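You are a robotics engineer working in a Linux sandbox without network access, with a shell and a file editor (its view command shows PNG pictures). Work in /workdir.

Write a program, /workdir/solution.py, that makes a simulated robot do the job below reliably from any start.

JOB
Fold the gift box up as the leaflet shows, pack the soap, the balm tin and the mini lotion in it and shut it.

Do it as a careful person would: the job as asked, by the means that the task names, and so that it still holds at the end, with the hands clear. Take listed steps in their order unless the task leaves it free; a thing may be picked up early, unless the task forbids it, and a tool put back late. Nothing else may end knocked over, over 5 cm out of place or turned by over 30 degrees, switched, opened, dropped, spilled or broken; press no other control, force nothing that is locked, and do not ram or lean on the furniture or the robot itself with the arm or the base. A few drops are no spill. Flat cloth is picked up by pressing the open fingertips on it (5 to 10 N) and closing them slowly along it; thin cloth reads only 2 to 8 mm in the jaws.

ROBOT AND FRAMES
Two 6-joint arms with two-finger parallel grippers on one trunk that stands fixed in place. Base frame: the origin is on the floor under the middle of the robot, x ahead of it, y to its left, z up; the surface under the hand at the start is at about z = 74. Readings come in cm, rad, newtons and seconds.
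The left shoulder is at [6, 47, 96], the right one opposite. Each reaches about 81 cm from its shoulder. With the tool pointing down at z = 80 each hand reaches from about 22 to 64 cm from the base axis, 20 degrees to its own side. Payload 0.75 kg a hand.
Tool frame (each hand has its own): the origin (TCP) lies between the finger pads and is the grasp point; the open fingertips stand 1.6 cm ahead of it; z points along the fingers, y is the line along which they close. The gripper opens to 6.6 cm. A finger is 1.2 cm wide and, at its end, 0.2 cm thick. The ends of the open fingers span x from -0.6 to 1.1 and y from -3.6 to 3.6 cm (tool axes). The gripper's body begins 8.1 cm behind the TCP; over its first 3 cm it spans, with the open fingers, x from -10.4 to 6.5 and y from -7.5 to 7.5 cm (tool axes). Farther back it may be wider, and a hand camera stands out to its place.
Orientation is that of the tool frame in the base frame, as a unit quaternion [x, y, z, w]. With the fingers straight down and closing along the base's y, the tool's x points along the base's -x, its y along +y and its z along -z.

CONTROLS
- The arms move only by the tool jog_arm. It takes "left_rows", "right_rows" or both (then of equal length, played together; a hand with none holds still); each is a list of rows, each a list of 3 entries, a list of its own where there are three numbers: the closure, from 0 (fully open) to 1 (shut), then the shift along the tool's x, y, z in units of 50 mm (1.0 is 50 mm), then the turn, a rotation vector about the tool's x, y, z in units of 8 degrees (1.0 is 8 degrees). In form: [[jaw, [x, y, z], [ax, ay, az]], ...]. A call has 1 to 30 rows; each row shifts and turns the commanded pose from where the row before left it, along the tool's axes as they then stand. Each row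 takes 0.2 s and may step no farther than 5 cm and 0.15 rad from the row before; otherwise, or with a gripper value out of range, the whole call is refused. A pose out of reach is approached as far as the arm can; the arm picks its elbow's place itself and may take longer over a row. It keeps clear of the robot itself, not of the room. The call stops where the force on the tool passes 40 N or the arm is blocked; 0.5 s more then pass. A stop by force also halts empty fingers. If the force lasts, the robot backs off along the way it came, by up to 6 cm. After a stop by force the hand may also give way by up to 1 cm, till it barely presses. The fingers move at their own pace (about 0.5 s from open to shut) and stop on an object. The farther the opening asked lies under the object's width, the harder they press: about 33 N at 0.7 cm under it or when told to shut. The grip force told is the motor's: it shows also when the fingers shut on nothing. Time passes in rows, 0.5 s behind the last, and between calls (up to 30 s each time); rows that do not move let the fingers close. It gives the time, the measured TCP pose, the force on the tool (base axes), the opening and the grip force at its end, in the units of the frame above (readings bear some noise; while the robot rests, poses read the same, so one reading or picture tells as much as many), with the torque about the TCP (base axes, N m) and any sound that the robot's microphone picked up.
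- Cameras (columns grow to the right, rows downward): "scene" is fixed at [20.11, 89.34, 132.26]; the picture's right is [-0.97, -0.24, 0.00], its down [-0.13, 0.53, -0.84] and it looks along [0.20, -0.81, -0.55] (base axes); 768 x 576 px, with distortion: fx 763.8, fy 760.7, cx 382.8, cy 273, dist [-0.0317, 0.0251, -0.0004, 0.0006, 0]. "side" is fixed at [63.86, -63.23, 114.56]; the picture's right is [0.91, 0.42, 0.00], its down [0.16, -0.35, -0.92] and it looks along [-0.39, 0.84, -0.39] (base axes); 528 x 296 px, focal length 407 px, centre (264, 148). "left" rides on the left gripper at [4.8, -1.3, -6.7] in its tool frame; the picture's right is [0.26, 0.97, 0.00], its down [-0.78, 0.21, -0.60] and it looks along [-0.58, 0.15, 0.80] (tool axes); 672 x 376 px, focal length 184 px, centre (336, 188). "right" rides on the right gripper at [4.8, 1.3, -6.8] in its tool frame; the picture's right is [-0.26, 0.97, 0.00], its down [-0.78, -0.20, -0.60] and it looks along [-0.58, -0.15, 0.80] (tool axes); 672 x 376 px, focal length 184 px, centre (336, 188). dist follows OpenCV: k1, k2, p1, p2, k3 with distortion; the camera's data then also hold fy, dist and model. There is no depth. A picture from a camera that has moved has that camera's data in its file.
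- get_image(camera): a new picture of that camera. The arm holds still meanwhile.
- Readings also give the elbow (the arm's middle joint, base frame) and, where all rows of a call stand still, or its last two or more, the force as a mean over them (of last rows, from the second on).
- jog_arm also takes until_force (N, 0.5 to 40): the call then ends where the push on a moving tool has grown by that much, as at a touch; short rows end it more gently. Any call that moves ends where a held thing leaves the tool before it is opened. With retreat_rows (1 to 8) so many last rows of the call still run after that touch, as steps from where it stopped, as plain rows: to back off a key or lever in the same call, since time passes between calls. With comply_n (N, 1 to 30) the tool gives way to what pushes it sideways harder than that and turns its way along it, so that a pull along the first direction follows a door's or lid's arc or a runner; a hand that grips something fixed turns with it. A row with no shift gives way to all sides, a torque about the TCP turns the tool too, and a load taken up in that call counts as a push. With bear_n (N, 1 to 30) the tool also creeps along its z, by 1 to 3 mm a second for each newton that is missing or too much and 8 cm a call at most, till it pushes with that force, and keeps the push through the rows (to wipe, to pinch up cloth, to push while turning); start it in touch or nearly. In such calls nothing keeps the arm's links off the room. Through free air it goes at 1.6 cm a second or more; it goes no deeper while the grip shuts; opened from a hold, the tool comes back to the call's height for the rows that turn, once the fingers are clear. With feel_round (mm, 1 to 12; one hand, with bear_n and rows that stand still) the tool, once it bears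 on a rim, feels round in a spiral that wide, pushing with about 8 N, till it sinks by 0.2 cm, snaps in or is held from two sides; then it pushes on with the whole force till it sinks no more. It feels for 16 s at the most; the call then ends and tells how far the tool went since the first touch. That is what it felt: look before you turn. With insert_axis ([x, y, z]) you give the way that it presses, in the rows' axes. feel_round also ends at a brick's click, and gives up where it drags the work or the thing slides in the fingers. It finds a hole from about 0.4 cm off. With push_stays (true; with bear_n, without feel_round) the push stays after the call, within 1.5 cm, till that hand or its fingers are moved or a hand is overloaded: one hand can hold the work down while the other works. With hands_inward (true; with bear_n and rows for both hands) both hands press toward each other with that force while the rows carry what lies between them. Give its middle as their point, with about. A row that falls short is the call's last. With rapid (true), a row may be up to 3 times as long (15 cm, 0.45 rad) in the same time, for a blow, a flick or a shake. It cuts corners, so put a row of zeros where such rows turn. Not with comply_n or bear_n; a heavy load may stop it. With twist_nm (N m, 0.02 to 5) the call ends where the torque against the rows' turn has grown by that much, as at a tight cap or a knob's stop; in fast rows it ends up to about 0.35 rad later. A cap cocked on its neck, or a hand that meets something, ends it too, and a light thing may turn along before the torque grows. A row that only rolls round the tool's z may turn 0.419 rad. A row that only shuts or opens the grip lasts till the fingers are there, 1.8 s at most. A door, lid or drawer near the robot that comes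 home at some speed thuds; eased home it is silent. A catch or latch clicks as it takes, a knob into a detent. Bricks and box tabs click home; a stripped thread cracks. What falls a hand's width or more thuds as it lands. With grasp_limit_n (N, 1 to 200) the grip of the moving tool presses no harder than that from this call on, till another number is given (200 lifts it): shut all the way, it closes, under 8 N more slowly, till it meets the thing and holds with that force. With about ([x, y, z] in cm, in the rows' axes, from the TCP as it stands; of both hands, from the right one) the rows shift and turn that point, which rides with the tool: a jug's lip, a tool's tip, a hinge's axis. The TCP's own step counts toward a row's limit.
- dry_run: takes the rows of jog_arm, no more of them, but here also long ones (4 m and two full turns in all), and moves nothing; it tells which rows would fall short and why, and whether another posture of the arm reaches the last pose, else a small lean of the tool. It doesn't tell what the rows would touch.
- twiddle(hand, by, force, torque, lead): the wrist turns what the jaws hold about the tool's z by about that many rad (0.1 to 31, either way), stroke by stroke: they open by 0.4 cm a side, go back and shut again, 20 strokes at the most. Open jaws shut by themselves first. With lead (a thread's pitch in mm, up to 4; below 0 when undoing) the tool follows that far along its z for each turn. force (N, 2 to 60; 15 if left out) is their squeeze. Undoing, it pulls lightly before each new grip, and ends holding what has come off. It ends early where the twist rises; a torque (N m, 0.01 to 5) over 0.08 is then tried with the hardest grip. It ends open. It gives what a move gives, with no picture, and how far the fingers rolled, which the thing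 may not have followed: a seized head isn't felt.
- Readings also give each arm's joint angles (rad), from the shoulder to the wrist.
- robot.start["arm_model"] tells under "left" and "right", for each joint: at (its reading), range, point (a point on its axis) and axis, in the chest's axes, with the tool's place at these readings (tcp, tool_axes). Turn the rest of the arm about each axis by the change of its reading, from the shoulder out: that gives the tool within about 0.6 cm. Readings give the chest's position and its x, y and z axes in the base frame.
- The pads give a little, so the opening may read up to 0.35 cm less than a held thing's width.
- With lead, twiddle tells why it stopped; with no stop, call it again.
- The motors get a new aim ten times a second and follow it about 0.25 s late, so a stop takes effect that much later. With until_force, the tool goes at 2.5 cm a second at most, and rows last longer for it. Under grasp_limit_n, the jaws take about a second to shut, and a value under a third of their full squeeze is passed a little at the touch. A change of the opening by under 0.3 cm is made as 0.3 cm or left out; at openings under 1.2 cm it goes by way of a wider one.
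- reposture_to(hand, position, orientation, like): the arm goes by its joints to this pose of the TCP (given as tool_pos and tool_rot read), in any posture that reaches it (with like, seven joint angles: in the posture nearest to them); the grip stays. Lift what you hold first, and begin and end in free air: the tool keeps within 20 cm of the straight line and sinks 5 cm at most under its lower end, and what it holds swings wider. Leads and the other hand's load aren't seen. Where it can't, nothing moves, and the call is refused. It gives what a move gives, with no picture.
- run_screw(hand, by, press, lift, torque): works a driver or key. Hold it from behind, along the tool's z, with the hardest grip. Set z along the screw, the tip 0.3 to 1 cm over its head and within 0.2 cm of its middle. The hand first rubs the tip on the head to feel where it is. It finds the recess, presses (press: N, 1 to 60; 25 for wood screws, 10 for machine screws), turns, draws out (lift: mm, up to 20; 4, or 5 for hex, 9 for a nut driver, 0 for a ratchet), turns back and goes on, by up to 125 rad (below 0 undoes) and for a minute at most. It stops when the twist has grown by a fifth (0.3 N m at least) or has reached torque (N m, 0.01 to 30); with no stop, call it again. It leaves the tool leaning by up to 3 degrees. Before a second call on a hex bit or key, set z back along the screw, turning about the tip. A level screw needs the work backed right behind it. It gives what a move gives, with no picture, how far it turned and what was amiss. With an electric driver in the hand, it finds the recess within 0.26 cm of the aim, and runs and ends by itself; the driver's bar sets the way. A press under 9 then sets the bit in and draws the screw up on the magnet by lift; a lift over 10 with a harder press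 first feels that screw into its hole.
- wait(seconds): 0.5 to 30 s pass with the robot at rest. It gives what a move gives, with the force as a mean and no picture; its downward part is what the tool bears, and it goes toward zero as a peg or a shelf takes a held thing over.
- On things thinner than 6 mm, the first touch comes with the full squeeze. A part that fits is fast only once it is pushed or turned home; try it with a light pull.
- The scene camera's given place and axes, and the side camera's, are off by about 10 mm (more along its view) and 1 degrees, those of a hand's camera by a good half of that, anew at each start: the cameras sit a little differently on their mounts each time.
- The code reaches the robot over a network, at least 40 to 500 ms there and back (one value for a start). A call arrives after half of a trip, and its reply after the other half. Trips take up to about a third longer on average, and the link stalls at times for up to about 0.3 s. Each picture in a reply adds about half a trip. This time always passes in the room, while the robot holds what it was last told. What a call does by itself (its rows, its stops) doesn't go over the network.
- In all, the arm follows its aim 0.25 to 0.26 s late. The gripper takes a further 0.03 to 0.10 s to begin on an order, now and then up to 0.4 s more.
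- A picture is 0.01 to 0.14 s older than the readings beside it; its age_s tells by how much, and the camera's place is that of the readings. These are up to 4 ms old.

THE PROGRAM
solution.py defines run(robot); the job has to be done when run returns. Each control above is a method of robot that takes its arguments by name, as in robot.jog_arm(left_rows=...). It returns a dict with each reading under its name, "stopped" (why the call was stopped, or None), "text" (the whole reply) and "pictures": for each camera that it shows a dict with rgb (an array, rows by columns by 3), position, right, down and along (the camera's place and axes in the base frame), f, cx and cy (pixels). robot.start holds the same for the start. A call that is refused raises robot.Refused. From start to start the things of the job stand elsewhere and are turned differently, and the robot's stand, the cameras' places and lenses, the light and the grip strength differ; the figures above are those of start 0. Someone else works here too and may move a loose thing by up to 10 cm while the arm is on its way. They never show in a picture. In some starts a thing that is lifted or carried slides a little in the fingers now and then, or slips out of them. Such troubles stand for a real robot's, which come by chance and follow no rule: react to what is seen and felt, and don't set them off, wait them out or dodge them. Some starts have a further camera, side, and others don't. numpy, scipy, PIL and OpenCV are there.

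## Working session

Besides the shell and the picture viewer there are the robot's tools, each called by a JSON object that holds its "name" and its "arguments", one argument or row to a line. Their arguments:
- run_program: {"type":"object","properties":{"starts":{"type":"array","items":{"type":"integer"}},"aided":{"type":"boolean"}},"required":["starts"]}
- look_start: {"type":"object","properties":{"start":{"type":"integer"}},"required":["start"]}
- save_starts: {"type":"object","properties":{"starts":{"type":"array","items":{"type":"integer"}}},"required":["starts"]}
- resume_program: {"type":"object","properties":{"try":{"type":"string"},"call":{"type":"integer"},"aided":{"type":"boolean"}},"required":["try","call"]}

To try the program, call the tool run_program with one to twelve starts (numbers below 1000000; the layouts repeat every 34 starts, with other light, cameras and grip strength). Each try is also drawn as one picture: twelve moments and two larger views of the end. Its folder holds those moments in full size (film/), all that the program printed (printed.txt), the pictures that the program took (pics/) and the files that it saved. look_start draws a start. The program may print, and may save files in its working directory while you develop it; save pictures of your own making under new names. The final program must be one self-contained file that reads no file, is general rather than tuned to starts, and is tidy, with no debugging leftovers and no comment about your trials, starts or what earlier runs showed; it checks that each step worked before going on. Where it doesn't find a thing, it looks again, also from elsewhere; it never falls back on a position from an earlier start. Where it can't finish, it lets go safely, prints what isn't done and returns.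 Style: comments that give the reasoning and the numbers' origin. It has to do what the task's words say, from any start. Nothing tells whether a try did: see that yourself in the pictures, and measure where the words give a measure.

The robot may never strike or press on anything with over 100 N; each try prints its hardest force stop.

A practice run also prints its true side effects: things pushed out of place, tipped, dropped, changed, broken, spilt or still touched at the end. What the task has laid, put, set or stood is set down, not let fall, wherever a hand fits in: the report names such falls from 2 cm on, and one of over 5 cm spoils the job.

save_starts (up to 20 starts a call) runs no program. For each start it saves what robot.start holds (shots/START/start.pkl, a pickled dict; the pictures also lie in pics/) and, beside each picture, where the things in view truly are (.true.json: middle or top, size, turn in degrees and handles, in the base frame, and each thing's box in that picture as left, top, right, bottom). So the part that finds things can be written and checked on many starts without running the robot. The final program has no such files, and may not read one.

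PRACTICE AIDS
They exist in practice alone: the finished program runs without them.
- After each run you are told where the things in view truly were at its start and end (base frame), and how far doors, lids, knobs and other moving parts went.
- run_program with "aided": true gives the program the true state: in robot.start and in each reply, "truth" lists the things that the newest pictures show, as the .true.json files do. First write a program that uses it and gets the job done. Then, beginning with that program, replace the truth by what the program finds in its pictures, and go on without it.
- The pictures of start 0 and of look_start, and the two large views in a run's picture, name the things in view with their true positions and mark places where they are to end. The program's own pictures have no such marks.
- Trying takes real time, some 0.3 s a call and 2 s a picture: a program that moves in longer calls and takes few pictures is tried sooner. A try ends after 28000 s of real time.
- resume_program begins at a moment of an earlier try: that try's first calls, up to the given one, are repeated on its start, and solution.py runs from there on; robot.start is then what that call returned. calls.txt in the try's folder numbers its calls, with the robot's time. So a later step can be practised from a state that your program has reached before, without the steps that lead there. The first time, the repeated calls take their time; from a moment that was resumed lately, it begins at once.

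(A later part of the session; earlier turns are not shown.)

```bash
cd /workdir; wc -l src/*; cat dev/mk; cat dev/ls; cat dev/sum; ls runs | tail -15
```

```text
  226 src/1_base.py
  489 src/2_vision.py
  299 src/3_moving.py
  515 src/4_folding.py
  478 src/5_job.py
 2007 total
#!/usr/bin/env python3
"""mk [final] [runs/X/wN.pkl] [stop=step] [extra.py]: build solution.py"""
import sys,glob,base64,os
os.chdir('/workdir'); s=''.join(open(f).read() for f in sorted(glob.glob('src/*.py')))
if 'final' not in sys.argv:
    s+=open('dev/debug.py').read()
    for a in sys.argv[1:]:
        if a.endswith('.pkl'): s=s.replace('RESUME = None','RESUME = %r'%base64.b64encode(open(a,'rb').read()).decode())
        if a.startswith('stop='): s=s.replace('STOP = None','STOP = %r'%a[5:])
        if a.endswith('.py'): s+=open(a).read()
open('solution.py','w').write(s); os.chdir('/tmp'); exec(compile(s,'solution.py','exec'),{})
#!/bin/bash
# ls rundir [from-pattern] : short log
cat $1/log.txt | sed -E 's/(fbe|nbe|ffe|nfe|fs|ns)=-?[0-9]+\?? //g; s/(fw|gw|nw)=(8[6-9]|9[0-2])\?? //g; s/iw=(9[7-9]|10[0-2])\?? //; s/wt=(7[7-9]|8[0-2])\?? //' | sed -n "/${2:-==}/,/${3:-XXXX}/p" | cut -c1-${W:-190}
#!/bin/bash
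# sum RUNPREFIX: what was not plain sailing
cd /workdir; for r in runs/$1*; do echo "## $r"; awk '/^-- /{k=$0; sub(/^-- #[0-9]+ t=[0-9]+ /,"",k); if(k==p)print substr($0,1,70); p=k} /^STOP|^FINI|BUMP|OFF|stopped in|thud|!.* at /{s=$0; sub(/\|.*(stopped in|heard|BUMP)/,"| &",s); if($0~/BUMP/){i=index($0,"BUMP"); print substr($0,1,60),substr($0,i,90)} else {sub(/ \|.*/,""); print substr($0,1,150)}}' $r/log.txt; done
076_start146
077_start146
078_start146
079_start143
080_start143
081_start200
081_start201
081_start202
081_start203
081_start204
081_start205
081_start206
081_start207
081_start208
081_start209
```

```bash
cd /workdir; cat src/1_base.py src/3_moving.py
```

```text
"""Fold the gift box as its leaflet shows, pack the soap, the tin and the lotion, and shut the lid.

Units are cm, N and degrees; joint angles are in rad. Most moves are given in the box frame: origin on the table
under the middle of the box's floor, X along the front wall away from the robot, Y toward the lid, Z up.

Three facts shape the work:
- The hands are read some degrees off, so both arms are first calibrated against the blank's known outline.
- A crease gives elastically for about 12 degrees and then keeps only 0.55 to 0.6 of the angle it was held at,
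  so whatever is to stand square is bent to about 145 degrees and held there for a while.
- The card is light and slides, so one hand holds it while the other folds.
"""
import itertools
import math

import cv2
import numpy as np
from scipy.ndimage import uniform_filter
from scipy.spatial import ConvexHull
from scipy.spatial.transform import Rotation

TABLE = 74.0            # height of the table, from the task
BOARD = TABLE + 0.8     # top of the board that the goods lie on
EX, EY, EZ = np.eye(3)


class Stuck(Exception):
    """A step can't be done."""


class Bumped(Exception):
    """A move was cut short: by force, by a slip, or at the end of an arm's reach."""


# ---------------------------------------------------------------------------------------------- geometry

def V(*numbers):
    return np.array(numbers, float)


def norm(v):
    return float(np.linalg.norm(v))


def unit(v):
    return np.asarray(v, float) / norm(v)


def cosd(angle):
    return math.cos(math.radians(angle))


def sind(angle):
    return math.sin(math.radians(angle))


def turn(rotvec):
    return cv2.Rodrigues(np.asarray(rotvec, float))[0]


def rot(axis, angle):
    return turn(unit(axis) * math.radians(angle))


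def rz(angle):
    return rot(EZ, angle)


def frame(z, x):
    """The tool orientation whose fingers point along z and whose x lies nearest to the given one."""
    z = unit(z)
    x = unit(x - z * (x @ z))
    return np.column_stack([x, np.cross(z, x), z])


def lean(toward_x, toward_y, x=-EY):
    """Fingers down, the wrist leaning by these angles. By default the jaws close along X."""
    return frame(-V(math.tan(math.radians(toward_x)), math.tan(math.radians(toward_y)), 1), x)


DOWN = frame(-EZ, -EX)      # fingers straight down, jaws along Y
TIP = V(0.25, 0, 1.6)       # middle of the fingertips' edge in the tool frame, from the task
OPEN = 6.6                  # the widest opening


def lowest_tip(R, side=None, opening=0.0):
    """The lower corner of a leaning fingertip, which is 1.2 wide: of the finger on the given side, if open."""
    y = 0 if side is None else np.sign(R[:, 1] @ side) * opening / 2
    return V(TIP[0] + 0.6 * np.clip(-5 * R[2, 0], -1, 1), y, TIP[2])


# -------------------------------------------------------------------------------------------- kinematics
# Lengths and axes are those of robot.start["arm_model"]; of the seven joints that are read, the third is fixed.

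SHOULDER = {'left': V(6, 47, 96), 'right': V(6, -47, 96)}
JOINT_SIGNS = {'left': V(-1, 1, 1, -1, 1, -1), 'right': np.ones(6)}
UPPER_ARM, ELBOW_SKEW = math.hypot(30, 6), math.atan2(6, 30)
FOREARM, HAND = 30.0, 19.98
FLANGE = V([0, 0, 1], [0, 1, 0], [-1, 0, 0])


def joints(hand, reply):
    return V(*reply[hand + '_joint angles'])[[0, 1, 3, 4, 5, 6]] * JOINT_SIGNS[hand]


def forward(hand, q):
    """The TCP's place and orientation, and its Jacobian (shift over turn)."""
    shoulder = turn(EZ * q[0])
    elbow = SHOULDER[hand] + shoulder @ V(math.sin(q[1] + ELBOW_SKEW), 0, math.cos(q[1] + ELBOW_SKEW)) * UPPER_ARM
    fore = shoulder @ turn(EY * (q[1] + q[2] - math.pi / 2))
    wrist = elbow + FOREARM * fore[:, 0]
    rolled = fore @ turn(EX * q[3])
    bent = rolled @ turn(EY * q[4])
    R = bent @ turn(EX * q[5]) @ FLANGE
    p = wrist + HAND * R[:, 2]
    axes = V(EZ, shoulder[:, 1], shoulder[:, 1], fore[:, 0], rolled[:, 1], bent[:, 0])
    points = V(SHOULDER[hand], SHOULDER[hand], elbow, wrist, wrist, wrist)
    return p, R, np.c_[np.cross(axes, p - points), axes].T


def inverse(hand, p, R):
    """The joints for a TCP pose, elbow up and wrist bent down; None if it is out of reach."""
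    wrist = p - HAND * R[:, 2] - SHOULDER[hand]
    d = norm(wrist)
    if d > UPPER_ARM + FOREARM - 1e-3:
        return None
    q0 = math.atan2(wrist[1], wrist[0])
    q1 = math.acos(wrist[2] / d) - math.acos((UPPER_ARM**2 + d * d - FOREARM**2) / (2 * UPPER_ARM * d)) - ELBOW_SKEW
    q2 = math.pi - math.acos((UPPER_ARM**2 + FOREARM**2 - d * d) / (2 * UPPER_ARM * FOREARM)) + ELBOW_SKEW
    M = (turn(EZ * q0) @ turn(EY * (q1 + q2 - math.pi / 2))).T @ R @ FLANGE.T
    return V(q0, q1, q2, math.atan2(M[1, 0], -M[2, 0]), math.acos(np.clip(M[0, 0], -1, 1)),
             math.atan2(M[0, 1], M[0, 2]))


# ---------------------------------------------------------------------------------------------- the card
# Measured on the flat blank, in the box frame. The ears hang on the side walls, the wings and the flap on the lid.

CARD = 0.27                         # thickness
HALF_X, HALF_Y = 8.65, 6.9          # the floor's creases
SIDE, EAR_Y = 4.76, 6.57            # height of a side wall; where its ears hinge
FRONT, TOP = 4.82, 0.68             # height of the front wall; width of its top
BACK, LID, WING_X = 4.81, 12.79, 8.17   # height of the back wall; depth and half width of the lid
SIDES = {'far': 1, 'near': -1}      # the sign of X


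def cut_blank():
    """Per panel: its parent, a point of its crease, the axis that it folds up about, and its outline."""
    def both(points):
        return points + [(-x, y) for x, y in points[::-1]]

    panels = {
        'floor': (None, None, None, both([(HALF_X, -HALF_Y), (HALF_X, HALF_Y)])),
        'front_wall': ('floor', -EY * HALF_Y, -EX, both([(8.6, -6.9), (8.6, -11.72)])),
        'wall_top': ('front_wall', -EY * 11.72, -EX, both([(8.4, -11.72), (8.4, -12.4)])),
        'inner_wall': ('wall_top', -EY * 12.4, -EX, both([(8.35, -12.4), (8.05, -16.9)])),
        'back_wall': ('floor', EY * HALF_Y, EX, both([(8.5, 6.9), (8.5, 11.71)])),
        'lid': ('back_wall', EY * 11.71, EX, both([(WING_X, 11.71), (WING_X, 24.5)])),
        'flap': ('lid', EY * 24.5, EX, both([(7.66, 24.5), (6.46, 28.34)]))}
    for end, s in SIDES.items():
        for name, parent, point, axis, outline in (
                ('side', 'floor', EX * s * HALF_X, -EY * s,
                 [(8.65, -6.57), (13.41, -6.57), (13.41, 6.57), (8.65, 6.57)]),
                ('front_ear', end + '_side', -EY * EAR_Y, -EX,
                 [(8.88, -6.57), (13.2, -6.57), (13.2, -10.7), (12.25, -12.45), (8.88, -12.45)]),
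                ('back_ear', end + '_side', EY * EAR_Y, EX,
                 [(8.88, 6.57), (13.2, 6.57), (13.2, 10.2), (12.2, 12.05), (8.88, 12.05)]),
                ('wing', 'lid', EX * s * WING_X, -EY * s,
                 [(8.17, 12.36), (9.3, 12.7), (10.2, 13.55), (11.17, 14.88), (12.1, 16.7), (12.1, 22.27),
                  (8.17, 23.65)])):
            panels[f'{end}_{name}'] = (parent, point, axis, [(s * x, y) for x, y in outline])
    return {name: (*hinge, np.c_[outline, np.zeros(len(outline))]) for name, (*hinge, outline) in panels.items()}


PANELS = cut_blank()
CREASES = list(PANELS)[1:]


def hangs_on(panel, crease):
    return panel is not None and (panel == crease or hangs_on(PANELS[panel][0], crease))


def edges_of(outline):
    """Start, end and outward normal of each edge of a convex outline."""
    for a, b in zip(outline, np.roll(outline, -1, 0)):
        out = np.cross(unit(b - a), EZ)
        yield a, b, out * np.sign(out @ (a - outline.mean(0)))


FENCES = [V(*[(*out, out @ a) for a, _, out in edges_of(outline)]) for *_, outline in PANELS.values()]


def within(k, points):
    """Which of these points of the flat blank lie on panel k."""
    return (points @ FENCES[k][:, :3].T < FENCES[k][:, 3]).all(1)


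def sample_rims():
    """A point every 0.45 cm round each panel: its panel, its place, the edge's direction and outward normal."""
    rows = [(k, *(a + (b - a) * u), *unit(b - a), *out)
            for k, (*_, outline) in enumerate(PANELS.values()) for a, b, out in edges_of(outline)
            for n in [int(norm(b - a) / 0.45)] for u in (np.arange(n) + 0.5) / n]
    rows = V(*rows)
    return rows[:, 0].astype(int), rows[:, 1:4], rows[:, 4:7], rows[:, 7:]


OWNER, RIM, ALONG, OUTWARD = sample_rims()
IS_CUT = ~np.any([within(k, RIM + 0.03 * OUTWARD) for k in range(len(PANELS))], 0)     # else it is a crease
MOVES_WITH = np.array([[hangs_on(panel, crease) for crease in CREASES] for panel in PANELS])[OWNER]


def fold_up(origin, B, angles):
    """Per panel the rotation and shift that take the flat blank's middle plane into the base frame."""
    poses = {'floor': (B, origin + B[:, 2] * CARD / 2)}
    for name, angle in zip(CREASES, angles):
        parent, point, axis, _ = PANELS[name]
        R, t = poses[parent]
        Q = rot(axis, angle)
        poses[name] = (R @ Q, t + R @ (point - Q @ point))
    return poses


def slabs(poses):
    """The corners of both faces of each panel."""
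    return [np.r_[PANELS[name][3] - EZ * CARD / 2, PANELS[name][3] + EZ * CARD / 2] @ R.T + t
            for name, (R, t) in poses.items()]


# ------------------------------------------------------------------------------------------------ moving

class Arm:
    """Turns true poses and wished-for forces into rows for jog_arm.

    The joints are springs with friction. Each is commanded beyond its goal: by its sag, by its friction in the
    direction it last moved, by what it missed at its last rest in free air, and by the twist that makes the force.
    """
    FRICTION = V(0.0028, 0.013, 0.007, 0.0045, 0.003, 0.0055)       # rad, from the lag of the joint readings
    STIFFNESS = V(88, 250, 220, 50, 80, 15)                         # N m per rad, from their lag under load
    SHOULDER_END = 1.21                                             # rad, just short of the second joint's range

    def __init__(self, hand, reply, world):
        self.hand, self.world = hand, world
        self.tip, self.missed = TIP, np.zeros(6)
        self.read(reply)
        self.opening = min(self.width, OPEN)
        self.restart(self.q + self.sag(self.q))

    def read(self, reply):
        self.q, self.width = joints(self.hand, reply), reply[self.hand + '_gripper_width']

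    def restart(self, command):
        """Drop what is queued and go on from where the arm is, with this as the robot's present command."""
        self.rows, self.play, self.force = [], np.zeros(6), np.zeros(3)
        self.meant, self.command, self.sent = self.q, command, command

    def sag(self, q):
        """Gravity's share of the lag; at the shoulder it grows as the upper arm leans out."""
        return self.missed + V(0, -0.0062 - 0.028 * math.sin(q[1] + ELBOW_SKEW), -0.0065, 0, -0.003, 0)

    def errors(self):
        i = World.AT[self.hand]
        return self.world.x[i:i + 6], self.world.x[i + 6:i + 9]

    def pose(self, q):
        """The TCP's true place and orientation at these joint readings."""
        offsets, shift = self.errors()
        p, R, _ = forward(self.hand, q + offsets)
        return p + shift, R

    def solve(self, point, R, tip=TIP):
        offsets, shift = self.errors()
        q = inverse(self.hand, point - R @ tip - shift, R)
        if q is None:
            raise Bumped(f'the {self.hand} hand falls short')
        return q - offsets

    def reaches(self, point, R):
        """With room to spare to the ends of the joints' ranges, and with the wrist not straight."""
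        try:
            q = self.solve(point, R)
        except Bumped:
            return False
        return q[1] < 1.18 and q[2] < 2.85 and 0.3 < q[4] < 2.05 and abs(q[[3, 5]]).max() < 2.8

    def aim(self, q):
        """Queue the rows to the joints q, each with the command that it leaves."""
        self.play = np.clip(self.play + (q - self.meant) / 0.002, -1, 1)
        _, R, J = forward(self.hand, q)
        free = q + self.sag(q) + self.FRICTION * self.play
        twist = J.T @ np.r_[self.force, np.cross(R @ self.tip, self.force)] / 100 / self.STIFFNESS
        if twist[1] > 0:        # far out, the arm presses only as hard as the shoulder's range allows
            twist *= np.clip((self.SHOULDER_END - free[1]) / twist[1], 0, 1)
        for n in itertools.count(1):
            commands = np.linspace(self.command, free + twist, n + 1)
            poses = [forward(self.hand, command) for command in commands]
            steps = V(*[((p1 - p0) @ R0, Rotation.from_matrix(R0.T @ R1).as_rotvec())
                        for (p0, R0, _), (p1, R1, _) in zip(poses, poses[1:])])
            if (np.linalg.norm(steps, axis=2) < (4.9, 0.148)).all():        # a row's limits are 5 cm and 0.15 rad
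                break
        self.meant, self.command = q, commands[-1]
        self.rows += [([self.closure(), (shift / 5).tolist(), (np.degrees(w) / 8).tolist()], command)
                      for (shift, w), command in zip(steps, commands[1:])]

    def closure(self):
        return float(np.clip(1 - self.opening / OPEN, 0, 1))

    def take(self, n):
        """The next n rows off the queue, filled up with rows that stand still."""
        rows = []
        for row, self.sent in self.rows[:n]:
            rows.append(row)
        del self.rows[:n]
        return rows + (n - len(rows)) * [[self.closure(), [0, 0, 0], [0, 0, 0]]]

    def line(self, point, R, tip, force, opening=None, n=None, step=2.5):
        """Straight to the point, with the orientation, the force and the opening blended along the way."""
        p, R0 = self.pose(self.meant)
        start, force0, opening0, self.tip = p + R0 @ tip, self.force, self.opening, tip
        w = Rotation.from_matrix(R0.T @ R).as_rotvec()
        n = n or max(1, math.ceil(max(norm(point - start) / step, norm(w) / 0.13, norm(force - force0) / 5)))
        for u in np.arange(1, n + 1) / n:
            self.force = force0 + (force - force0) * u
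            self.opening = opening0 if opening is None else opening0 + (opening - opening0) * u
            self.aim(self.solve(start + (point - start) * u, R0 @ turn(w * u), tip))

    def travel(self, point, R, tip=TIP, opening=None, pace=1):
        """By the joints, so that the wrist never winds up, but not sinking under the straight line."""
        q0, q1 = self.meant, self.solve(point, R, tip)
        p, R0 = self.pose(q0)
        start, self.tip, self.force = p + R0 @ tip, tip, np.zeros(3)
        self.opening = self.opening if opening is None else opening
        n = int(max(norm(point - start) / 4, abs(q1 - q0).max() / 0.14) / pace) + 1
        for u in np.arange(1, n + 1) / n:
            q = q0 + (q1 - q0) * u
            p, R = self.pose(q)
            sunk = (start + (point - start) * u - p - R @ tip)[2]
            q[1] -= max(sunk, 0) / norm((p - SHOULDER[self.hand])[:2])
            self.aim(q)

    def settle(self):
        """At rest in free air, what is left of the error is taken off all later commands."""
        if norm(self.pose(self.q)[0] - self.pose(self.meant)[0]) > 2.2:     # more than sag and friction explain
            raise Bumped(f'the {self.hand} hand is held up')
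        self.missed += (self.meant - self.q) * np.where(abs(self.play) > 0.9, 1, 0.5)


class Hands:
    """Both arms and the cameras. Points, orientations and forces are in the box frame (origin, axes B)."""

    def __init__(self, robot):
        self.robot, self.world = robot, World(robot.start)
        self.left, self.right = self.arms = [Arm(hand, robot.start, self.world) for hand in SHOULDER]
        self.origin, self.B = self.world.box()
        self.pinching = None        # the arm that has the box by a wall
        self.doubts = {}            # the creases being worked, each with the range that it may stand in
        self.clicks = 0             # of tabs going home, as heard so far
        self.last_known = {}        # per thing, where it was last seen or held

    def base(self, point):
        return self.origin + self.B @ point

    def local(self, point):
        return (point - self.origin) @ self.B

    def at(self, arm, tip=None, measured=False):
        """Where a point of the tool is meant to be once the queued rows have run, or where it is now."""
        p, R = arm.pose(arm.q if measured else arm.meant)
        return self.local(p + R @ (arm.tip if tip is None else tip))

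    def attitude(self, arm):
        return self.B.T @ arm.pose(arm.meant)[1]

    def to(self, arm, point=None, R=None, tip=None, force=(0, 0, 0), **how):
        """Queue a straight move; what is left out stays as it is, but for the force."""
        tip = arm.tip if tip is None else tip
        arm.line(self.base(self.at(arm, tip) if point is None else point),
                 self.B @ (self.attitude(arm) if R is None else R), tip, self.B @ force, **how)

    def go(self, settle=False, **options):
        """Play the queued rows of both arms together."""
        moving = [arm for arm in self.arms if arm.rows]
        while any(arm.rows for arm in moving):
            n = min(30, max(len(arm.rows) for arm in moving))
            reply = self.robot.jog_arm(**{arm.hand + '_rows': arm.take(n) for arm in moving}, **options)
            self.clicks += reply['text'].count('click')
            for arm in self.arms:
                arm.read(reply)
                if reply['stopped']:        # the robot then takes the measured poses of both arms as its commands
                    arm.restart(arm.q)
            if reply['stopped'] or 'out of reach' in reply['text']:
                raise Bumped(reply['stopped'] or 'out of reach')
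        for arm in moving * settle:
            arm.settle()

    def up(self, arm, z=9):
        """Queue a lift to the height z, drawing in if need be. A push is eased off first, or it drags the card."""
        if arm.force.any():
            self.to(arm, tip=TIP)
            self.to(arm, self.at(arm) + EZ * 0.4, n=2)
        point, R = self.at(arm, TIP), self.B @ self.attitude(arm)
        if point[2] < z:
            point[2] = z
            wrist = self.base(point) - R @ (TIP + HAND * EZ) - SHOULDER[arm.hand]
            spare = math.sqrt(59**2 - wrist[2]**2) - norm(wrist[:2])        # the arm is 60.6 long up to the wrist
            self.to(arm, point + min(spare, 0) * unit(wrist * (1, 1, 0)) @ self.B, tip=TIP)

    def over(self, arm, point, R, tip=TIP, opening=None, z=9):
        """Go to a point from above, by way of the height z; the last 1.5 cm with the error just measured."""
        self.up(arm, z)
        x, y, _ = self.at(arm, TIP)
        if arm is self.left and x * point[0] < -9 and min(y, point[1]) < 4:
            arm.travel(self.base((0, 6, z)), self.B @ R, tip, opening)      # round the right hand
        arm.travel(self.base((*point[:2], max(z, point[2] + 1.5))), self.B @ R, tip, opening)
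        for above in (1.5, 0):
            self.to(arm, point + EZ * above)
            self.go(settle=True)

    def hold(self, arm, x, y, R, force):
        """Press the card on the table with the shut fingers, unless they do so already."""
        if not arm.force.any() or norm(self.at(arm)[:2] - (x, y)) > 1.5:
            self.over(arm, (x, y, 1.1), R, lowest_tip(R), 0)
            self.to(arm, (x, y, CARD), force=-EZ * force)
            self.go()

    def release(self, arm, opening=2.6, z=9, back=5):
        """Queue: open the fingers a little and draw them out along their own length."""
        self.to(arm, opening=max(opening, arm.opening), n=3)
        self.to(arm, self.at(arm) - back * self.attitude(arm)[:, 2])
        self.up(arm, z)
        if arm is self.pinching:
            self.pinching = None
            self.world.moved(1, 3)
            self.origin, self.B = self.world.box()

    def park(self, arm, z=12):
        """Up and aside, out of the other hand's way and the scene camera's view of the box."""
        self.up(arm, z)
        arm.travel(V(32, 40 if arm is self.left else -22, 98), DOWN)
        self.go(settle=True)

    def let_go(self):
        """After a mishap the hands open and leave: the higher one first, while the other keeps the card down."""
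        for arm in self.arms:
            arm.restart(arm.sent)
        for arm in sorted(self.arms, key=lambda arm: -self.at(arm, TIP)[2]):
            z = 20 if arm is self.left else 12
            for _ in range(3):
                try:
                    self.to(arm, opening=min(arm.width + 1.5, OPEN), n=3)
                    self.go(grasp_limit_n=200)
                    self.release(arm, z=z, back=5 * (self.at(arm)[2] < z))
                    self.go()
                    arm.missed = np.zeros(6)
                    arm.restart(arm.q + arm.sag(arm.q))     # in free air, the readings tell the command
                    break
                except Bumped:
                    arm.restart(arm.sent)

    # ---------------------------------------------------------------------------------------------- looking

    def picture(self, name):
        return self.world.view(name, self.robot.get_image(camera=name))

    def overlook(self, x=0):
        """The left hand high over the box, from where it sees all of it."""
        self.up(self.left, 22)
        self.left.travel(self.origin + rz(self.world.yaw) @ V(x, 12, 25), rz(self.world.yaw) @ lean(0, 22), TIP, OPEN)
        self.go(settle=True)

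    def look(self, cm=0.5, degrees=2):
        """Fit the model to new pictures, given how far the box may have moved.

        If nothing fits, the box may have been moved by someone: the hands clear the view and it is searched for.
        """
        world, holding = self.world, self.pinching or any(arm.force.any() for arm in self.arms)
        for aside in (None, 0, -8, 6):
            if aside is not None:
                self.let_go()
                self.park(self.right)
                self.overlook(aside)
            cams = [self.picture('scene'), self.picture('left')]
            world.moved(cm, degrees, held=self.pinching is not None)
            wide = aside is not None and any(world.find_box(cam, 15, 45) for cam in cams) or cm > 1
            if world.explain(cams, self.doubts, wide):
                self.origin, self.B = world.box()
                if holding and aside is not None:
                    raise Bumped('the hands had to let go')
                return
        raise Stuck('the box is not to be seen')

    # Fingertip places, leans and headings that spread over the postures used later, clear of all that is on the table.
    SURVEY = {
        'left': [(40, 20, 90, 0, 0, 180), (44, 16, 82, 10, 25, 270), (32, 14, 84, -7, 36, 270),
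                 (34, 20, 81, 0, 30, 180), (38, 30, 84, 0, 20, 90), (48, 18, 84, -15, -10, 20),
                 (42, 32, 82, 15, -10, 90), (48, 24, 82, -20, 0, 180)],
        'right': [(36, 0, 90, 0, -15, 180), (40, 8, 82, -25, -30, 200), (38, 10, 82, -15, -42, 270),
                  (42, 6, 86, -5, -40, 270), (30, 4, 81, 12, -25, 270), (36, 6, 84, -15, -25, 100),
                  (40, 4, 84, -30, -10, 180), (32, 8, 82, 0, -35, 180)]}

    def calibrate(self, arm):
        """Look at the flat blank from each survey pose, and tell whether most of the pictures fitted."""
        good = 0
        for x, y, z, lean_x, lean_y, heading in self.SURVEY[arm.hand]:
            arm.travel(V(x, y, z), lean(lean_x, lean_y, rz(heading) @ EX), TIP, OPEN)
            self.go(settle=True)
            good += self.world.fit(self.picture(arm.hand), World.WIDE[0 if good < 3 else 3:])
        self.park(arm)
        return good >= 6

    def survey(self):
        """Find the blank and learn the errors of arms and cameras; anew if it hasn't lain still meanwhile."""
        world = self.world
        self.park(self.right)
        self.park(self.left)
        for first in ('scene', 'scene', 'left', 'scene'):
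            world.forget()
            cam = self.picture(first)
            if not (world.find_box(cam, 35, 180) and world.fit(cam, World.WIDE[1:])):
                continue
            self.origin, self.B = world.box()
            if all(self.calibrate(arm) for arm in self.arms) and world.fit(self.picture('scene')):
                world.calibrating = False
                self.origin, self.B = world.box()
                return
        raise Stuck('the blank is not to be seen')
```

```bash
cd /workdir; cat src/4_folding.py
```

```text
# ------------------------------------------------------------------------------------------------ folding

class Folder(Hands):
    """The leaflet's steps. Places on the table are (x, y, heading) at which both arms reach the step's work."""

    def repeat(self, what, tries, done, act):
        """Act, which ends with a look, until done() holds. After a mishap the hands let go and look anew."""
        for _ in range(tries):
            if done():
                return
            try:
                act()
            except Bumped:
                self.let_go()
                self.park(self.right)
                self.overlook()
                self.look(2, 8)
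        if not done():
            raise Stuck(what)

    def fold(self, crease, enough, tries, act):
        """Work a crease till it is seen to rest at enough degrees."""
        self.repeat(f'the {crease.replace("_", " ")} does not stay folded', tries,
                    lambda: self.world.angle(crease) >= enough, act)
        self.doubts = {}

    @staticmethod
    def check_pinch(arm):
        if not 0.1 < arm.width < 1.3:       # one layer of card reads 0.2, the doubled front wall 0.85
            raise Bumped(f'the {arm.hand} hand does not have the card')

    def pinch(self, arm, point, R):
        """Take the box by one of its walls."""
        self.over(arm, point, R, TIP, 3.6)
        self.to(arm, opening=0, n=5)
        self.go()
        self.check_pinch(arm)
        self.pinching = arm

    def slide(self, x, y, yaw, tilt=0):
        """Move the pinched box, its back raised by tilt about the front wall's foot."""
        arm, foot = self.pinching, V(0, -HALF_Y - CARD / 2, 0)
        point, R = self.at(arm), self.attitude(arm)
        self.world.put(V(x, y, TABLE) + rz(yaw) @ (foot - rot(EX, tilt) @ foot), yaw, tilt)
        self.origin, self.B = self.world.box()
        self.to(arm, point, R, step=1.5)
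        self.go()

    def stand_box(self, x, y, yaw):
        """Have the box stand free at about this place. Unless a hand has it, the left one takes the near wall."""
        def act():
            if not self.pinching:
                self.park(self.right)
                self.pinch(self.left, V(-8.85, -1, 3.1), lean(0, 10))
            self.slide(x, y, yaw)
            self.release(self.pinching)
            self.go()
            self.look_at_lid()

        self.repeat('the box does not stay in place', 4, lambda: not self.pinching
                    and norm(self.origin[:2] - (x, y)) < 2.5 and abs(self.world.yaw - yaw) < 8, act)

    def bend(self, crease, pose, top, rest, seconds, opening, z):
        """Pinch a small panel with the left hand, turn it about its crease, hold it there and ease it back.

        pose gives the fingertips' place and orientation for an angle of the crease.
        """
        arm, start = self.left, self.world.angle(crease)
        self.doubts = {crease: (-18, 102)}
        point, R = pose(start)
        self.over(arm, point - 4 * R[:, 2], R, TIP, opening, z)
        self.to(arm, point)
        self.go(settle=True)
        self.to(arm, opening=0, n=4)
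        self.go()
        self.check_pinch(arm)
        for angle in np.linspace(start, top, 24):
            self.to(arm, *pose(angle), n=1)
        self.go()
        self.robot.wait(seconds=seconds)
        self.check_pinch(arm)
        self.world.folded(crease, rest, 4)
        self.doubts = {crease: (rest - 28, rest + 12)}
        for angle in np.linspace(top, rest, 10)[1:]:
            self.to(arm, *pose(angle), n=1)
        self.release(arm, 2.3, z)
        self.go()

    # ---- the blank goes to where both hands reach it

    def reaching(self, arm, point):
        """Fingers down, leaning toward the shoulder as far as the distance asks for."""
        way = (SHOULDER[arm.hand] - self.base(point)) * (1, 1, 0)
        angle, way = np.interp(norm(way), (50, 58, 65, 70, 75), (0, 15, 28, 40, 50)), unit(way) @ self.B
        return frame(-EZ * cosd(angle) - way * sind(angle), way)

    def drag(self, x, y, yaw):
        """Two fingers press on the flat card, far apart, and take it along against the table's friction of 0.3."""
        # On the front strip, as near to the right shoulder as keeps the hand off the robot's own platform.
        along = next((X for X in (-6, -3, 0, 3) if self.base((X, -14.5, 0))[0] > 30), 6)
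        # The card turns about the left finger, so that one presses less: its load brakes the turn.
        spots = {self.left: (V(0, 12, CARD), 8), self.right: (V(along, -14.5, CARD), 14)}
        for arm, (spot, _) in spots.items():
            R = self.reaching(arm, spot)
            self.over(arm, spot + 0.8 * EZ, R, lowest_tip(R), 0)
        for arm, (spot, force) in spots.items():
            self.to(arm, spot, force=-force * EZ)
        self.go()
        start, goal = V(*self.origin[:2], self.world.yaw), V(x, y, yaw)
        for x, y, yaw in np.linspace(start, goal, int(norm((goal - start) * (1, 1, 0.2))) + 3)[1:]:
            self.world.put((x, y, TABLE), yaw)
            self.origin, self.B = self.world.box()
            for arm, (spot, force) in spots.items():
                way = spot - self.at(arm)
                pull = 0.2 * way / max(norm(way), 0.3)
                self.to(arm, spot, self.reaching(arm, spot), force=force * (pull - EZ), n=1)
        self.go()
        for arm in self.arms:
            self.up(arm, 10)
        self.go()
        self.look(2, 8)

    def place(self, goal, cm, degrees):
        self.repeat('the blank does not slide into reach', 12,
                    lambda: norm(self.origin[:2] - goal[:2]) < cm and abs(self.world.yaw - goal[2]) < degrees,
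                    lambda: self.drag(*goal))

    def place_blank(self):
        # Not farther to the right than need be, where the board is.
        self.home = V(41.3, np.clip(self.origin[1] + 0.5, 19.5, 21.5), 2)
        self.place(self.home, 1, 3)

    # ---- the side walls

    # The left hand's lean, and where along the crease it lifts and pushes. The outer finger is the lower one.
    SIDE_WORK = {'far': (lean(12, 25), -2, 1), 'near': (lean(-9, 36), -3, 2)}

    def arc(self, hinge, out, angle, radius, inward=0, onward=0, **how):
        """The left fingertip to a point round a side wall's crease, pushing toward the crease and round it."""
        along, normal = out * cosd(angle) + EZ * sind(angle), EZ * cosd(angle) - out * sind(angle)
        self.to(self.left, hinge + along * radius + EZ * (1 - cosd(angle)) * CARD / 2,
                force=onward * normal - inward * along, **how)

    def butt(self, R, hinge, out):
        """Set the outer finger on the table beside the wall's edge, then close the jaws till it presses on the edge.

        The jaws move it more finely than the arm could, which sticks on the table.
        """
        arm, point = self.left, hinge + out * (SIDE + 0.45)
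        self.over(arm, point + 0.7 * EZ, R, lowest_tip(R, out, OPEN), OPEN, 2.5 if norm(self.at(arm) - point) < 8 else 9)
        self.to(arm, point - 0.15 * EZ, force=-2 * EZ)
        self.go()
        for squeeze in (1.2, 0.8, 0.8):
            now, point = self.at(arm, measured=True), self.at(arm)
            gap = (now - hinge) @ out - SIDE
            if gap < -0.03 and squeeze < 1:
                break
            self.to(arm, (*point[:2], max(point[2], now[2] - 0.05)), force=-5 * out - 3 * EZ,
                    opening=max(1.5, arm.width - 2 * max(gap, 0) - squeeze), n=4)
            self.go()
            arm.tip = lowest_tip(R, out, arm.width)
        arm.meant = arm.q

    def pry(self, end, height):
        """No fingertip gets under flat card, so lift the wall's edge by friction till the crease keeps a gap.

        The pad's friction on card is about 0.35, so the 11 N on the edge carry the 3 N that the crease resists
        with; the holding hand pushes back with half of it. Tells whether the edge stayed on the finger.
        """
        (R, y, _), out, holder = self.SIDE_WORK[end], EX * SIDES[end], self.right
        self.butt(R, out * HALF_X + EY * y, out)
        hinge, weight = self.at(self.left) - out * SIDE, holder.force[2] * EZ
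        self.to(holder, force=weight + 5.5 * out, n=3)
        self.arc(hinge, out, 0, SIDE, 7.7, -3, n=1)
        rise, missing, held = 0, height, True
        for _ in range(3):
            if held and missing > 0.15:
                full = rise + missing
                while rise < full:      # slowly at first, while the joints' friction turns round
                    rise = min(rise + 0.1 + 0.4 * min(rise, 0.8), full)
                    self.arc(hinge, out, math.degrees(rise / SIDE), SIDE, min(11, 7.7 + 3.3 * rise),
                             min(1.2 + 0.4 * rise, 10 * rise - 2), n=1)
                self.go()
                now = self.at(self.left, measured=True)
                held, missing = norm(now - hinge) > SIDE - 0.8, height - now[2]
        rest = max(3, 0.55 * math.degrees(rise / SIDE) - 4)
        self.to(holder, force=weight, n=3)
        self.arc(hinge, out, rest, SIDE, 4.4, n=4)
        self.arc(hinge, out, rest, SIDE + 0.9, tip=lowest_tip(R, out, OPEN), opening=OPEN, n=3)
        self.go()
        return held

    def swing(self, end, *stages):
        """Swing a side wall up on the finger through these (angle, radius), with the force that its crease asks.

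        From the arm's lag, the crease resists with 5 N cm, and 0.16 more for each degree.
        """
        out = EX * SIDES[end]
        for angle, radius in stages:
            self.arc(out * HALF_X + EY * self.SIDE_WORK[end][2], out, angle, radius,
                     3 * (angle < 35), (5 + 0.16 * angle) / np.interp(angle, (68, 92), (4.5, 3.8)))

    def scoop(self, end):
        """Slide the fingertip into the gap and lift the wall."""
        (R, _, y), out = self.SIDE_WORK[end], EX * SIDES[end]
        self.butt(R, out * HALF_X + EY * y, out)
        self.swing(end, (3, 4.1), (10, 4.1), (20, 4), (30, 3.9), (40, 3.7), (55, 3.6), (68, 3.6))
        self.go()

    def overbend(self, end):
        """Press the wall over as far as its ears allow, 142 degrees, and let it come back slowly."""
        out = EX * SIDES[end]
        hinge = out * HALF_X + EY * self.SIDE_WORK[end][2]
        self.swing(end, *((angle, 3.9) for angle in range(80, 141, 12)))
        self.arc(hinge, out, 142, 3.9, 0, 10.5)     # 12 N would bend the ears backward
        self.go()
        self.robot.wait(seconds=25)
        for angle in (135, 122, 110, *range(103, 65, -6)):
            self.arc(hinge, out, angle, 4, 0, max(0, angle - 85) / 10, n=1)
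        self.arc(hinge, out, 62, 6.4)
        self.up(self.left)
        self.go()
        for ear in ('_front_ear', '_back_ear'):
            self.world.folded(end + ear, -4, 5)

    def raise_side(self, end):
        crease, out, (R, _, y) = end + '_side', EX * SIDES[end], self.SIDE_WORK[end]
        height = 1.7        # cm at the edge, or 22 degrees, of which 6 stay

        def act():
            nonlocal height
            self.place(self.home + (-0.3, 0, 2), 1.5, 6)
            self.hold(self.right, -1, -6, lean(-20, -42), 22)
            self.doubts = {crease: (0, 100)}
            angle = min(self.world.angle(crease), 80) - 12
            if angle > 3:
                self.over(self.left, out * (HALF_X + 6.4 * cosd(angle)) + EY * y + EZ * 6.4 * sind(angle),
                          R, lowest_tip(R, out, OPEN), OPEN)
                self.arc(out * HALF_X + EY * y, out, angle, 3.9)
                self.swing(end, *((a, 3.8) for a in np.arange(angle + 12, 75, 12)))
            else:
                held = self.pry(end, height)
                self.look()
                if not held or height < 1.3:        # a slip undoes the set: go up in smaller stages
                    height = height + 0.8 if held else max(1.1, height - 0.35)
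                    return
                self.scoop(end)
                self.look()
                if self.world.angle(crease) < 45:
                    return
            self.overbend(end)
            self.look()

        self.fold(crease, 76, 12, act)

    def raise_sides(self):
        self.raise_side('far')
        self.up(self.left)
        self.left.travel(self.base((-11.5, 9, 9)), self.B @ self.SIDE_WORK['near'][0], TIP, OPEN)
        self.raise_side('near')

    # ---- the ears

    def fold_ear(self, end, which):
        s, e, crease = SIDES[end], 1 if which == 'back' else -1, f'{end}_{which}_ear'
        up, inward = V(s * cosd(86), 0, sind(86)), V(-s * sind(86), 0, cosd(86))    # the side walls rest at about 85

        def pose(angle):
            along = e * EY * cosd(angle) + inward * sind(angle)
            return (V(s * HALF_X, e * EAR_Y, CARD / 2) + 2.7 * up + 4.5 * along,
                    frame(along * sind(11) - up * cosd(11), s * along))

        def act():
            self.place(self.home + (-0.8, 0, 3), 2, 7)
            self.hold(self.right, 0, -15.4, lean(0, -34, EY), 18)
            self.bend(crease, pose, 150, 88, 4, 4, 9)
            self.world.folded(end + '_side', self.world.angle(end + '_side'), 4)
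            self.look()

        self.fold(crease, 75, 4, act)

    def fold_ears(self):
        for end, which in (('far', 'back'), ('near', 'back'), ('near', 'front'), ('far', 'front')):
            self.fold_ear(end, which)

    # ---- the front wall

    ROLLING = (38.5, 12.5, 13)

    def crease_front(self):
        """The right hand holds the front strip flat while the left tips the box over it by the near wall."""
        hinge, point, R = V(0, -HALF_Y, CARD / 2), V(-8.9, 0, 1.9), rot(EY, -4) @ lean(0, 36)

        def swing(start, end, n, **options):
            for angle in np.linspace(start, end, n + 1)[1:]:
                self.to(self.left, hinge + rot(EX, angle) @ (point - hinge), rot(EX, angle) @ R, n=1)
            self.go(**options)

        def act():
            self.park(self.right)
            self.pinch(self.left, point, R)
            self.slide(*self.home)
            self.hold(self.right, 5.5, -15.3, lean(-16, -31, EY), 15)
            self.doubts = {'front_wall': (0, 60)}
            swing(0, 74, 11)
            self.robot.wait(seconds=6)
            swing(74, 36, 6)        # where the crease carries nothing, so that the holder can leave
            self.up(self.right, 3)
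            self.to(self.right, (5.5, -18, 11))
            self.go()
            # If the wall has slid in the fingers, the box lands early: a light grip lets it slide back.
            self.to(self.left, n=2)
            swing(36, 0, 9, grasp_limit_n=5)
            self.world.folded('front_wall', 30, 5)
            self.right.travel(V(36, -8, 88), self.B @ self.attitude(self.right))
            self.to(self.left, n=2)
            self.go(grasp_limit_n=200)
            self.slide(*self.ROLLING)
            self.release(self.left, 3.3, back=0)
            self.go()
            self.look(1, 3)

        self.fold('front_wall', 22, 5, act)

    @staticmethod
    def roll(wall, strip):
        """The right hand's inner finger on the inner wall: the front wall raised, and the strip turned in, so far.

        The finger stays 3.3 cm out on the inner wall; a shorter lever jams on the ears. Meanwhile the jaws open,
        so that the outer finger comes down outside the front wall.
        """
        def along(angle):
            return rot(EX, -angle) @ -EY

        inward = along(180 + strip)
        point = (FRONT * EZ + TOP * along(90 + np.clip(strip - 10, 0, 90)) + 3.3 * along(90 + strip)
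                 - inward * CARD / 2)
        opening = np.interp(strip, (0, 60, 100, 160), (0, point[1] + 1.8, point[1] + 1, point[1] + 0.8))
        angle = min(45, np.interp(strip, (0, 40, 100, 160), (45, 28, 10, -3)) + 90 - wall)
        R = rot(EX, angle) @ rot(EY, -np.interp(angle, (10, 45), (27, 10))) @ DOWN      # clear of the left hand
        force = 22 / (3.3 + TOP * (strip < 100) + FRONT * (wall < 91))      # these creases resist with 22 N cm
        Q = rot(EX, 90 - wall)
        return dict(point=V(-2.5, -HALF_Y, CARD / 2) + Q @ point, R=R, opening=opening,
                    tip=TIP + EY * np.sign(R[1, 1]) * opening / 2, force=force * Q @ inward)

    @staticmethod
    def prop(wall, gap=0):
        """The right hand's outer finger under the front wall, with the jaws wide astride a strip that has a set."""
        R, Q = rot(EX, 45) @ rot(EY, -10) @ DOWN, rot(EX, 90 - wall)
        return dict(point=V(-2.5, -HALF_Y, CARD / 2) + Q @ V(0, -CARD / 2 - gap, 3.6), R=R, opening=OPEN,
                    tip=TIP - EY * np.sign(R[1, 1]) * OPEN / 2, force=4 * (gap == 0) * Q @ EY)

    def roll_strip(self):
        """Raise the front wall, then turn the strip in over the ears; turned in earlier, it would land before them."""
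        wall = self.world.angle('front_wall') - 7
        strip = max(0, self.world.angle('wall_top') + self.world.angle('inner_wall'))
        self.expect_front((52, 50, 52), 5)      # where they come to rest if this fails
        self.hold(self.left, -0.5, 4.3, lean(3, 38), 20)
        start = self.roll(wall, strip) if strip < 30 else self.prop(wall, 0.5)
        way_in = V(0, 2.3, -0.3) if strip < 30 else 4 * start['R'][:, 2]
        self.over(self.right, start['point'] - way_in, start['R'], start['tip'], start['opening'], 11)
        if strip >= 30:
            self.to(self.right, **start)
        for angle in np.linspace(wall, 90, 5):
            self.to(self.right, **self.roll(angle, strip) if strip < 30 else self.prop(angle), n=3)
        for angle in np.arange(160, strip + 5, -20)[::-1]:
            self.to(self.right, **self.roll(91, angle), n=3)
        self.go()

    def seat_tabs(self):
        """The right hand pinches the doubled wall, and the left one presses its top till both tabs click.

        The top slopes up to its inner edge, where alone a push has a lever: the left fingertips lie across it.
        """
        left, right = self.arms
        point, edge = V(-2.5, -6.56, 2.4), V(6.3, -6.15, 5.1)
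        # The tabs drag on the floor, so the finger rises as the jaws shut: its friction lifts them.
        self.to(right, point + 0.2 * EZ, tip=TIP, force=2 * EZ, opening=0, n=5)
        self.to(right, point, rot(EY, -36) @ DOWN, n=5)
        self.go()
        self.to(right, n=2)
        self.go(grasp_limit_n=12)       # enough against the crease, and the inner wall can still slide
        self.over(left, edge + EZ, lean(21, 11), TIP, 0)
        for force in (14, 22, 30):
            if self.clicks < 2:
                self.to(left, edge, force=-force * EZ)
                self.go()
        self.up(left, 7)
        self.to(left, (9, 0, 10))
        self.go()
        self.release(right)
        self.go(grasp_limit_n=200)

    def expect_front(self, angles, spread):
        for crease, angle in zip(('front_wall', 'wall_top', 'inner_wall'), angles):
            self.world.folded(crease, angle, spread)

    def roll_front(self):
        def act():
            self.stand_box(*self.ROLLING)
            self.clicks, self.doubts = 0, {'inner_wall': (0, 112), 'front_wall': (30, 96)}
            if self.world.angle('front_wall') < 85:
                self.roll_strip()
            else:
                self.pinch(self.right, V(-2.5, -6.56, 2.4), rot(EY, -36) @ DOWN)
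            self.seat_tabs()
            if self.clicks:
                self.doubts = {'front_wall': (30, 96)}
                self.expect_front((90, 80, 100), 0.1)
                for end in SIDES:       # the wall draws the ears down, and with them the side walls upright
                    self.world.folded(end + '_side', 89, 0.1)
                    self.world.folded(end + '_front_ear', 90, 0.1)
            self.overlook()
            self.look(1, 3)

        self.repeat('the front wall does not lock', 4, lambda: self.clicks and self.world.angle('front_wall') > 84, act)
        self.expect_front((90, 80, 100), 0.1)
        self.doubts = {}

    # ---- the back wall, the wings and the flap

    def present(self, x, y, yaw, tilt=0):
        """The right hand takes the front wall, leaning away from the lid's work, and sets the box ready."""
        if self.pinching is not self.right:
            point, R = V(-4, -6.56, 2.7), rot(EY, -36) @ DOWN
            if not all(self.right.reaches(self.base(point + z * EZ), self.B @ R) for z in (0, 6)):
                self.stand_box(40, 12, yaw)
            self.pinch(self.right, point, R)
        elif norm(self.origin[:2] - (x, y)) < 1 and abs(self.B[2, 1] - sind(tilt)) < 0.06:
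            return
        self.slide(x, y, yaw, tilt)
        self.look_at_lid()

    def look_at_lid(self):
        self.overlook()
        for crease, spread in (('back_wall', 6), ('lid', 4), ('flap', 8)):
            self.world.folded(crease, self.world.angle(crease), spread)
        self.look(1, 3)

    def raise_back(self):
        """The box is tipped so that the left finger gets under the flap, and that pushes lid and back wall up."""
        left, right = self.arms
        foot, hinge = V(0, -HALF_Y - CARD / 2, 0), V(0, HALF_Y, CARD / 2)

        def act():
            self.present(42, 13, 5)
            self.doubts = {'back_wall': (0, 72)}
            point, R = self.at(right), self.attitude(right)

            def move(tilt, angle, n, push=0):
                Q = rot(EX, tilt)
                self.to(right, foot + Q @ (point - foot), Q @ R, n=n)
                self.to(left, foot + Q @ (hinge + rot(EX, angle) @ V(0, 19, -CARD / 2) - foot),
                        force=rot(EX, tilt + angle) @ EZ * push, n=n)

            left.travel(self.base((0, 31, 22)), self.B @ lean(0, 45, EY), TIP, 0)
            self.to(left, (0, 31, 14))
            self.go(settle=True)
            self.to(left, (0, 32, 8))
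            self.to(right, foot + rot(EX, 20) @ (point - foot), rot(EX, 20) @ R)
            self.go()
            self.to(left, (0, 25, 8))
            self.go()
            for tilt, angle in ((20, 5), (20, 15), (20, 25), (15, 40), (8, 57), (0, 75), (0, 87), (0, 99)):
                move(tilt, angle, 3, 1)
            self.go()
            self.robot.wait(seconds=8)
            for angle in range(90, 39, -10):
                move(0, angle, 2)
            self.to(left, (0, 26, 16))
            self.look_at_lid()

        self.fold('back_wall', 28, 3, act)

    def lid(self, more=0):
        """The middle of the lid's crease, the way to its free edge, and its normal, if the back wall gives by more."""
        back = self.world.angle('back_wall') + more
        Q = rot(EX, back + self.world.angle('lid'))
        return V(0, HALF_Y, CARD / 2) + rot(EX, back) @ EY * BACK, Q @ EY, Q @ EZ

    def fold_wing(self, end):
        s, crease = SIDES[end], end + '_wing'

        def pose(angle):
            hinge, along, normal = self.lid()
            out = s * EX * cosd(angle) + normal * sind(angle)
            return hinge + 9.2 * along + s * EX * WING_X + 2.6 * out, frame(-along * cosd(33) - out * sind(33), -out)

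        def act():
            self.present(43, 13, 14, 16)    # tipped, since the hand has to come along the lid from above
            self.bend(crease, pose, 150, 88, 20, 5.3, 21)
            self.look_at_lid()

        self.fold(crease, 82, 4, act)

    def fold_flap(self):
        def pose(angle):        # near the end the lid is pulled back, so that the hand doesn't come out level
            back = min(0, 38 - self.world.angle('back_wall'))
            hinge, along, normal = self.lid(np.interp(angle, (60, 110), (0, back)))
            out = along * cosd(angle) + normal * sind(angle)
            return hinge + LID * along + 2 * EX + 1.6 * out, frame(EX * sind(5) - out * cosd(5), -EX)

        def act():
            self.present(41, 14, 5)
            self.bend('flap', pose, 110, 66, 2, 5.3, 21)
            self.look_at_lid()

        self.fold('flap', 45, 4, act)

    def fold_lid_tabs(self):
        self.fold_wing('far')
        self.fold_wing('near')
        self.fold_flap()
```

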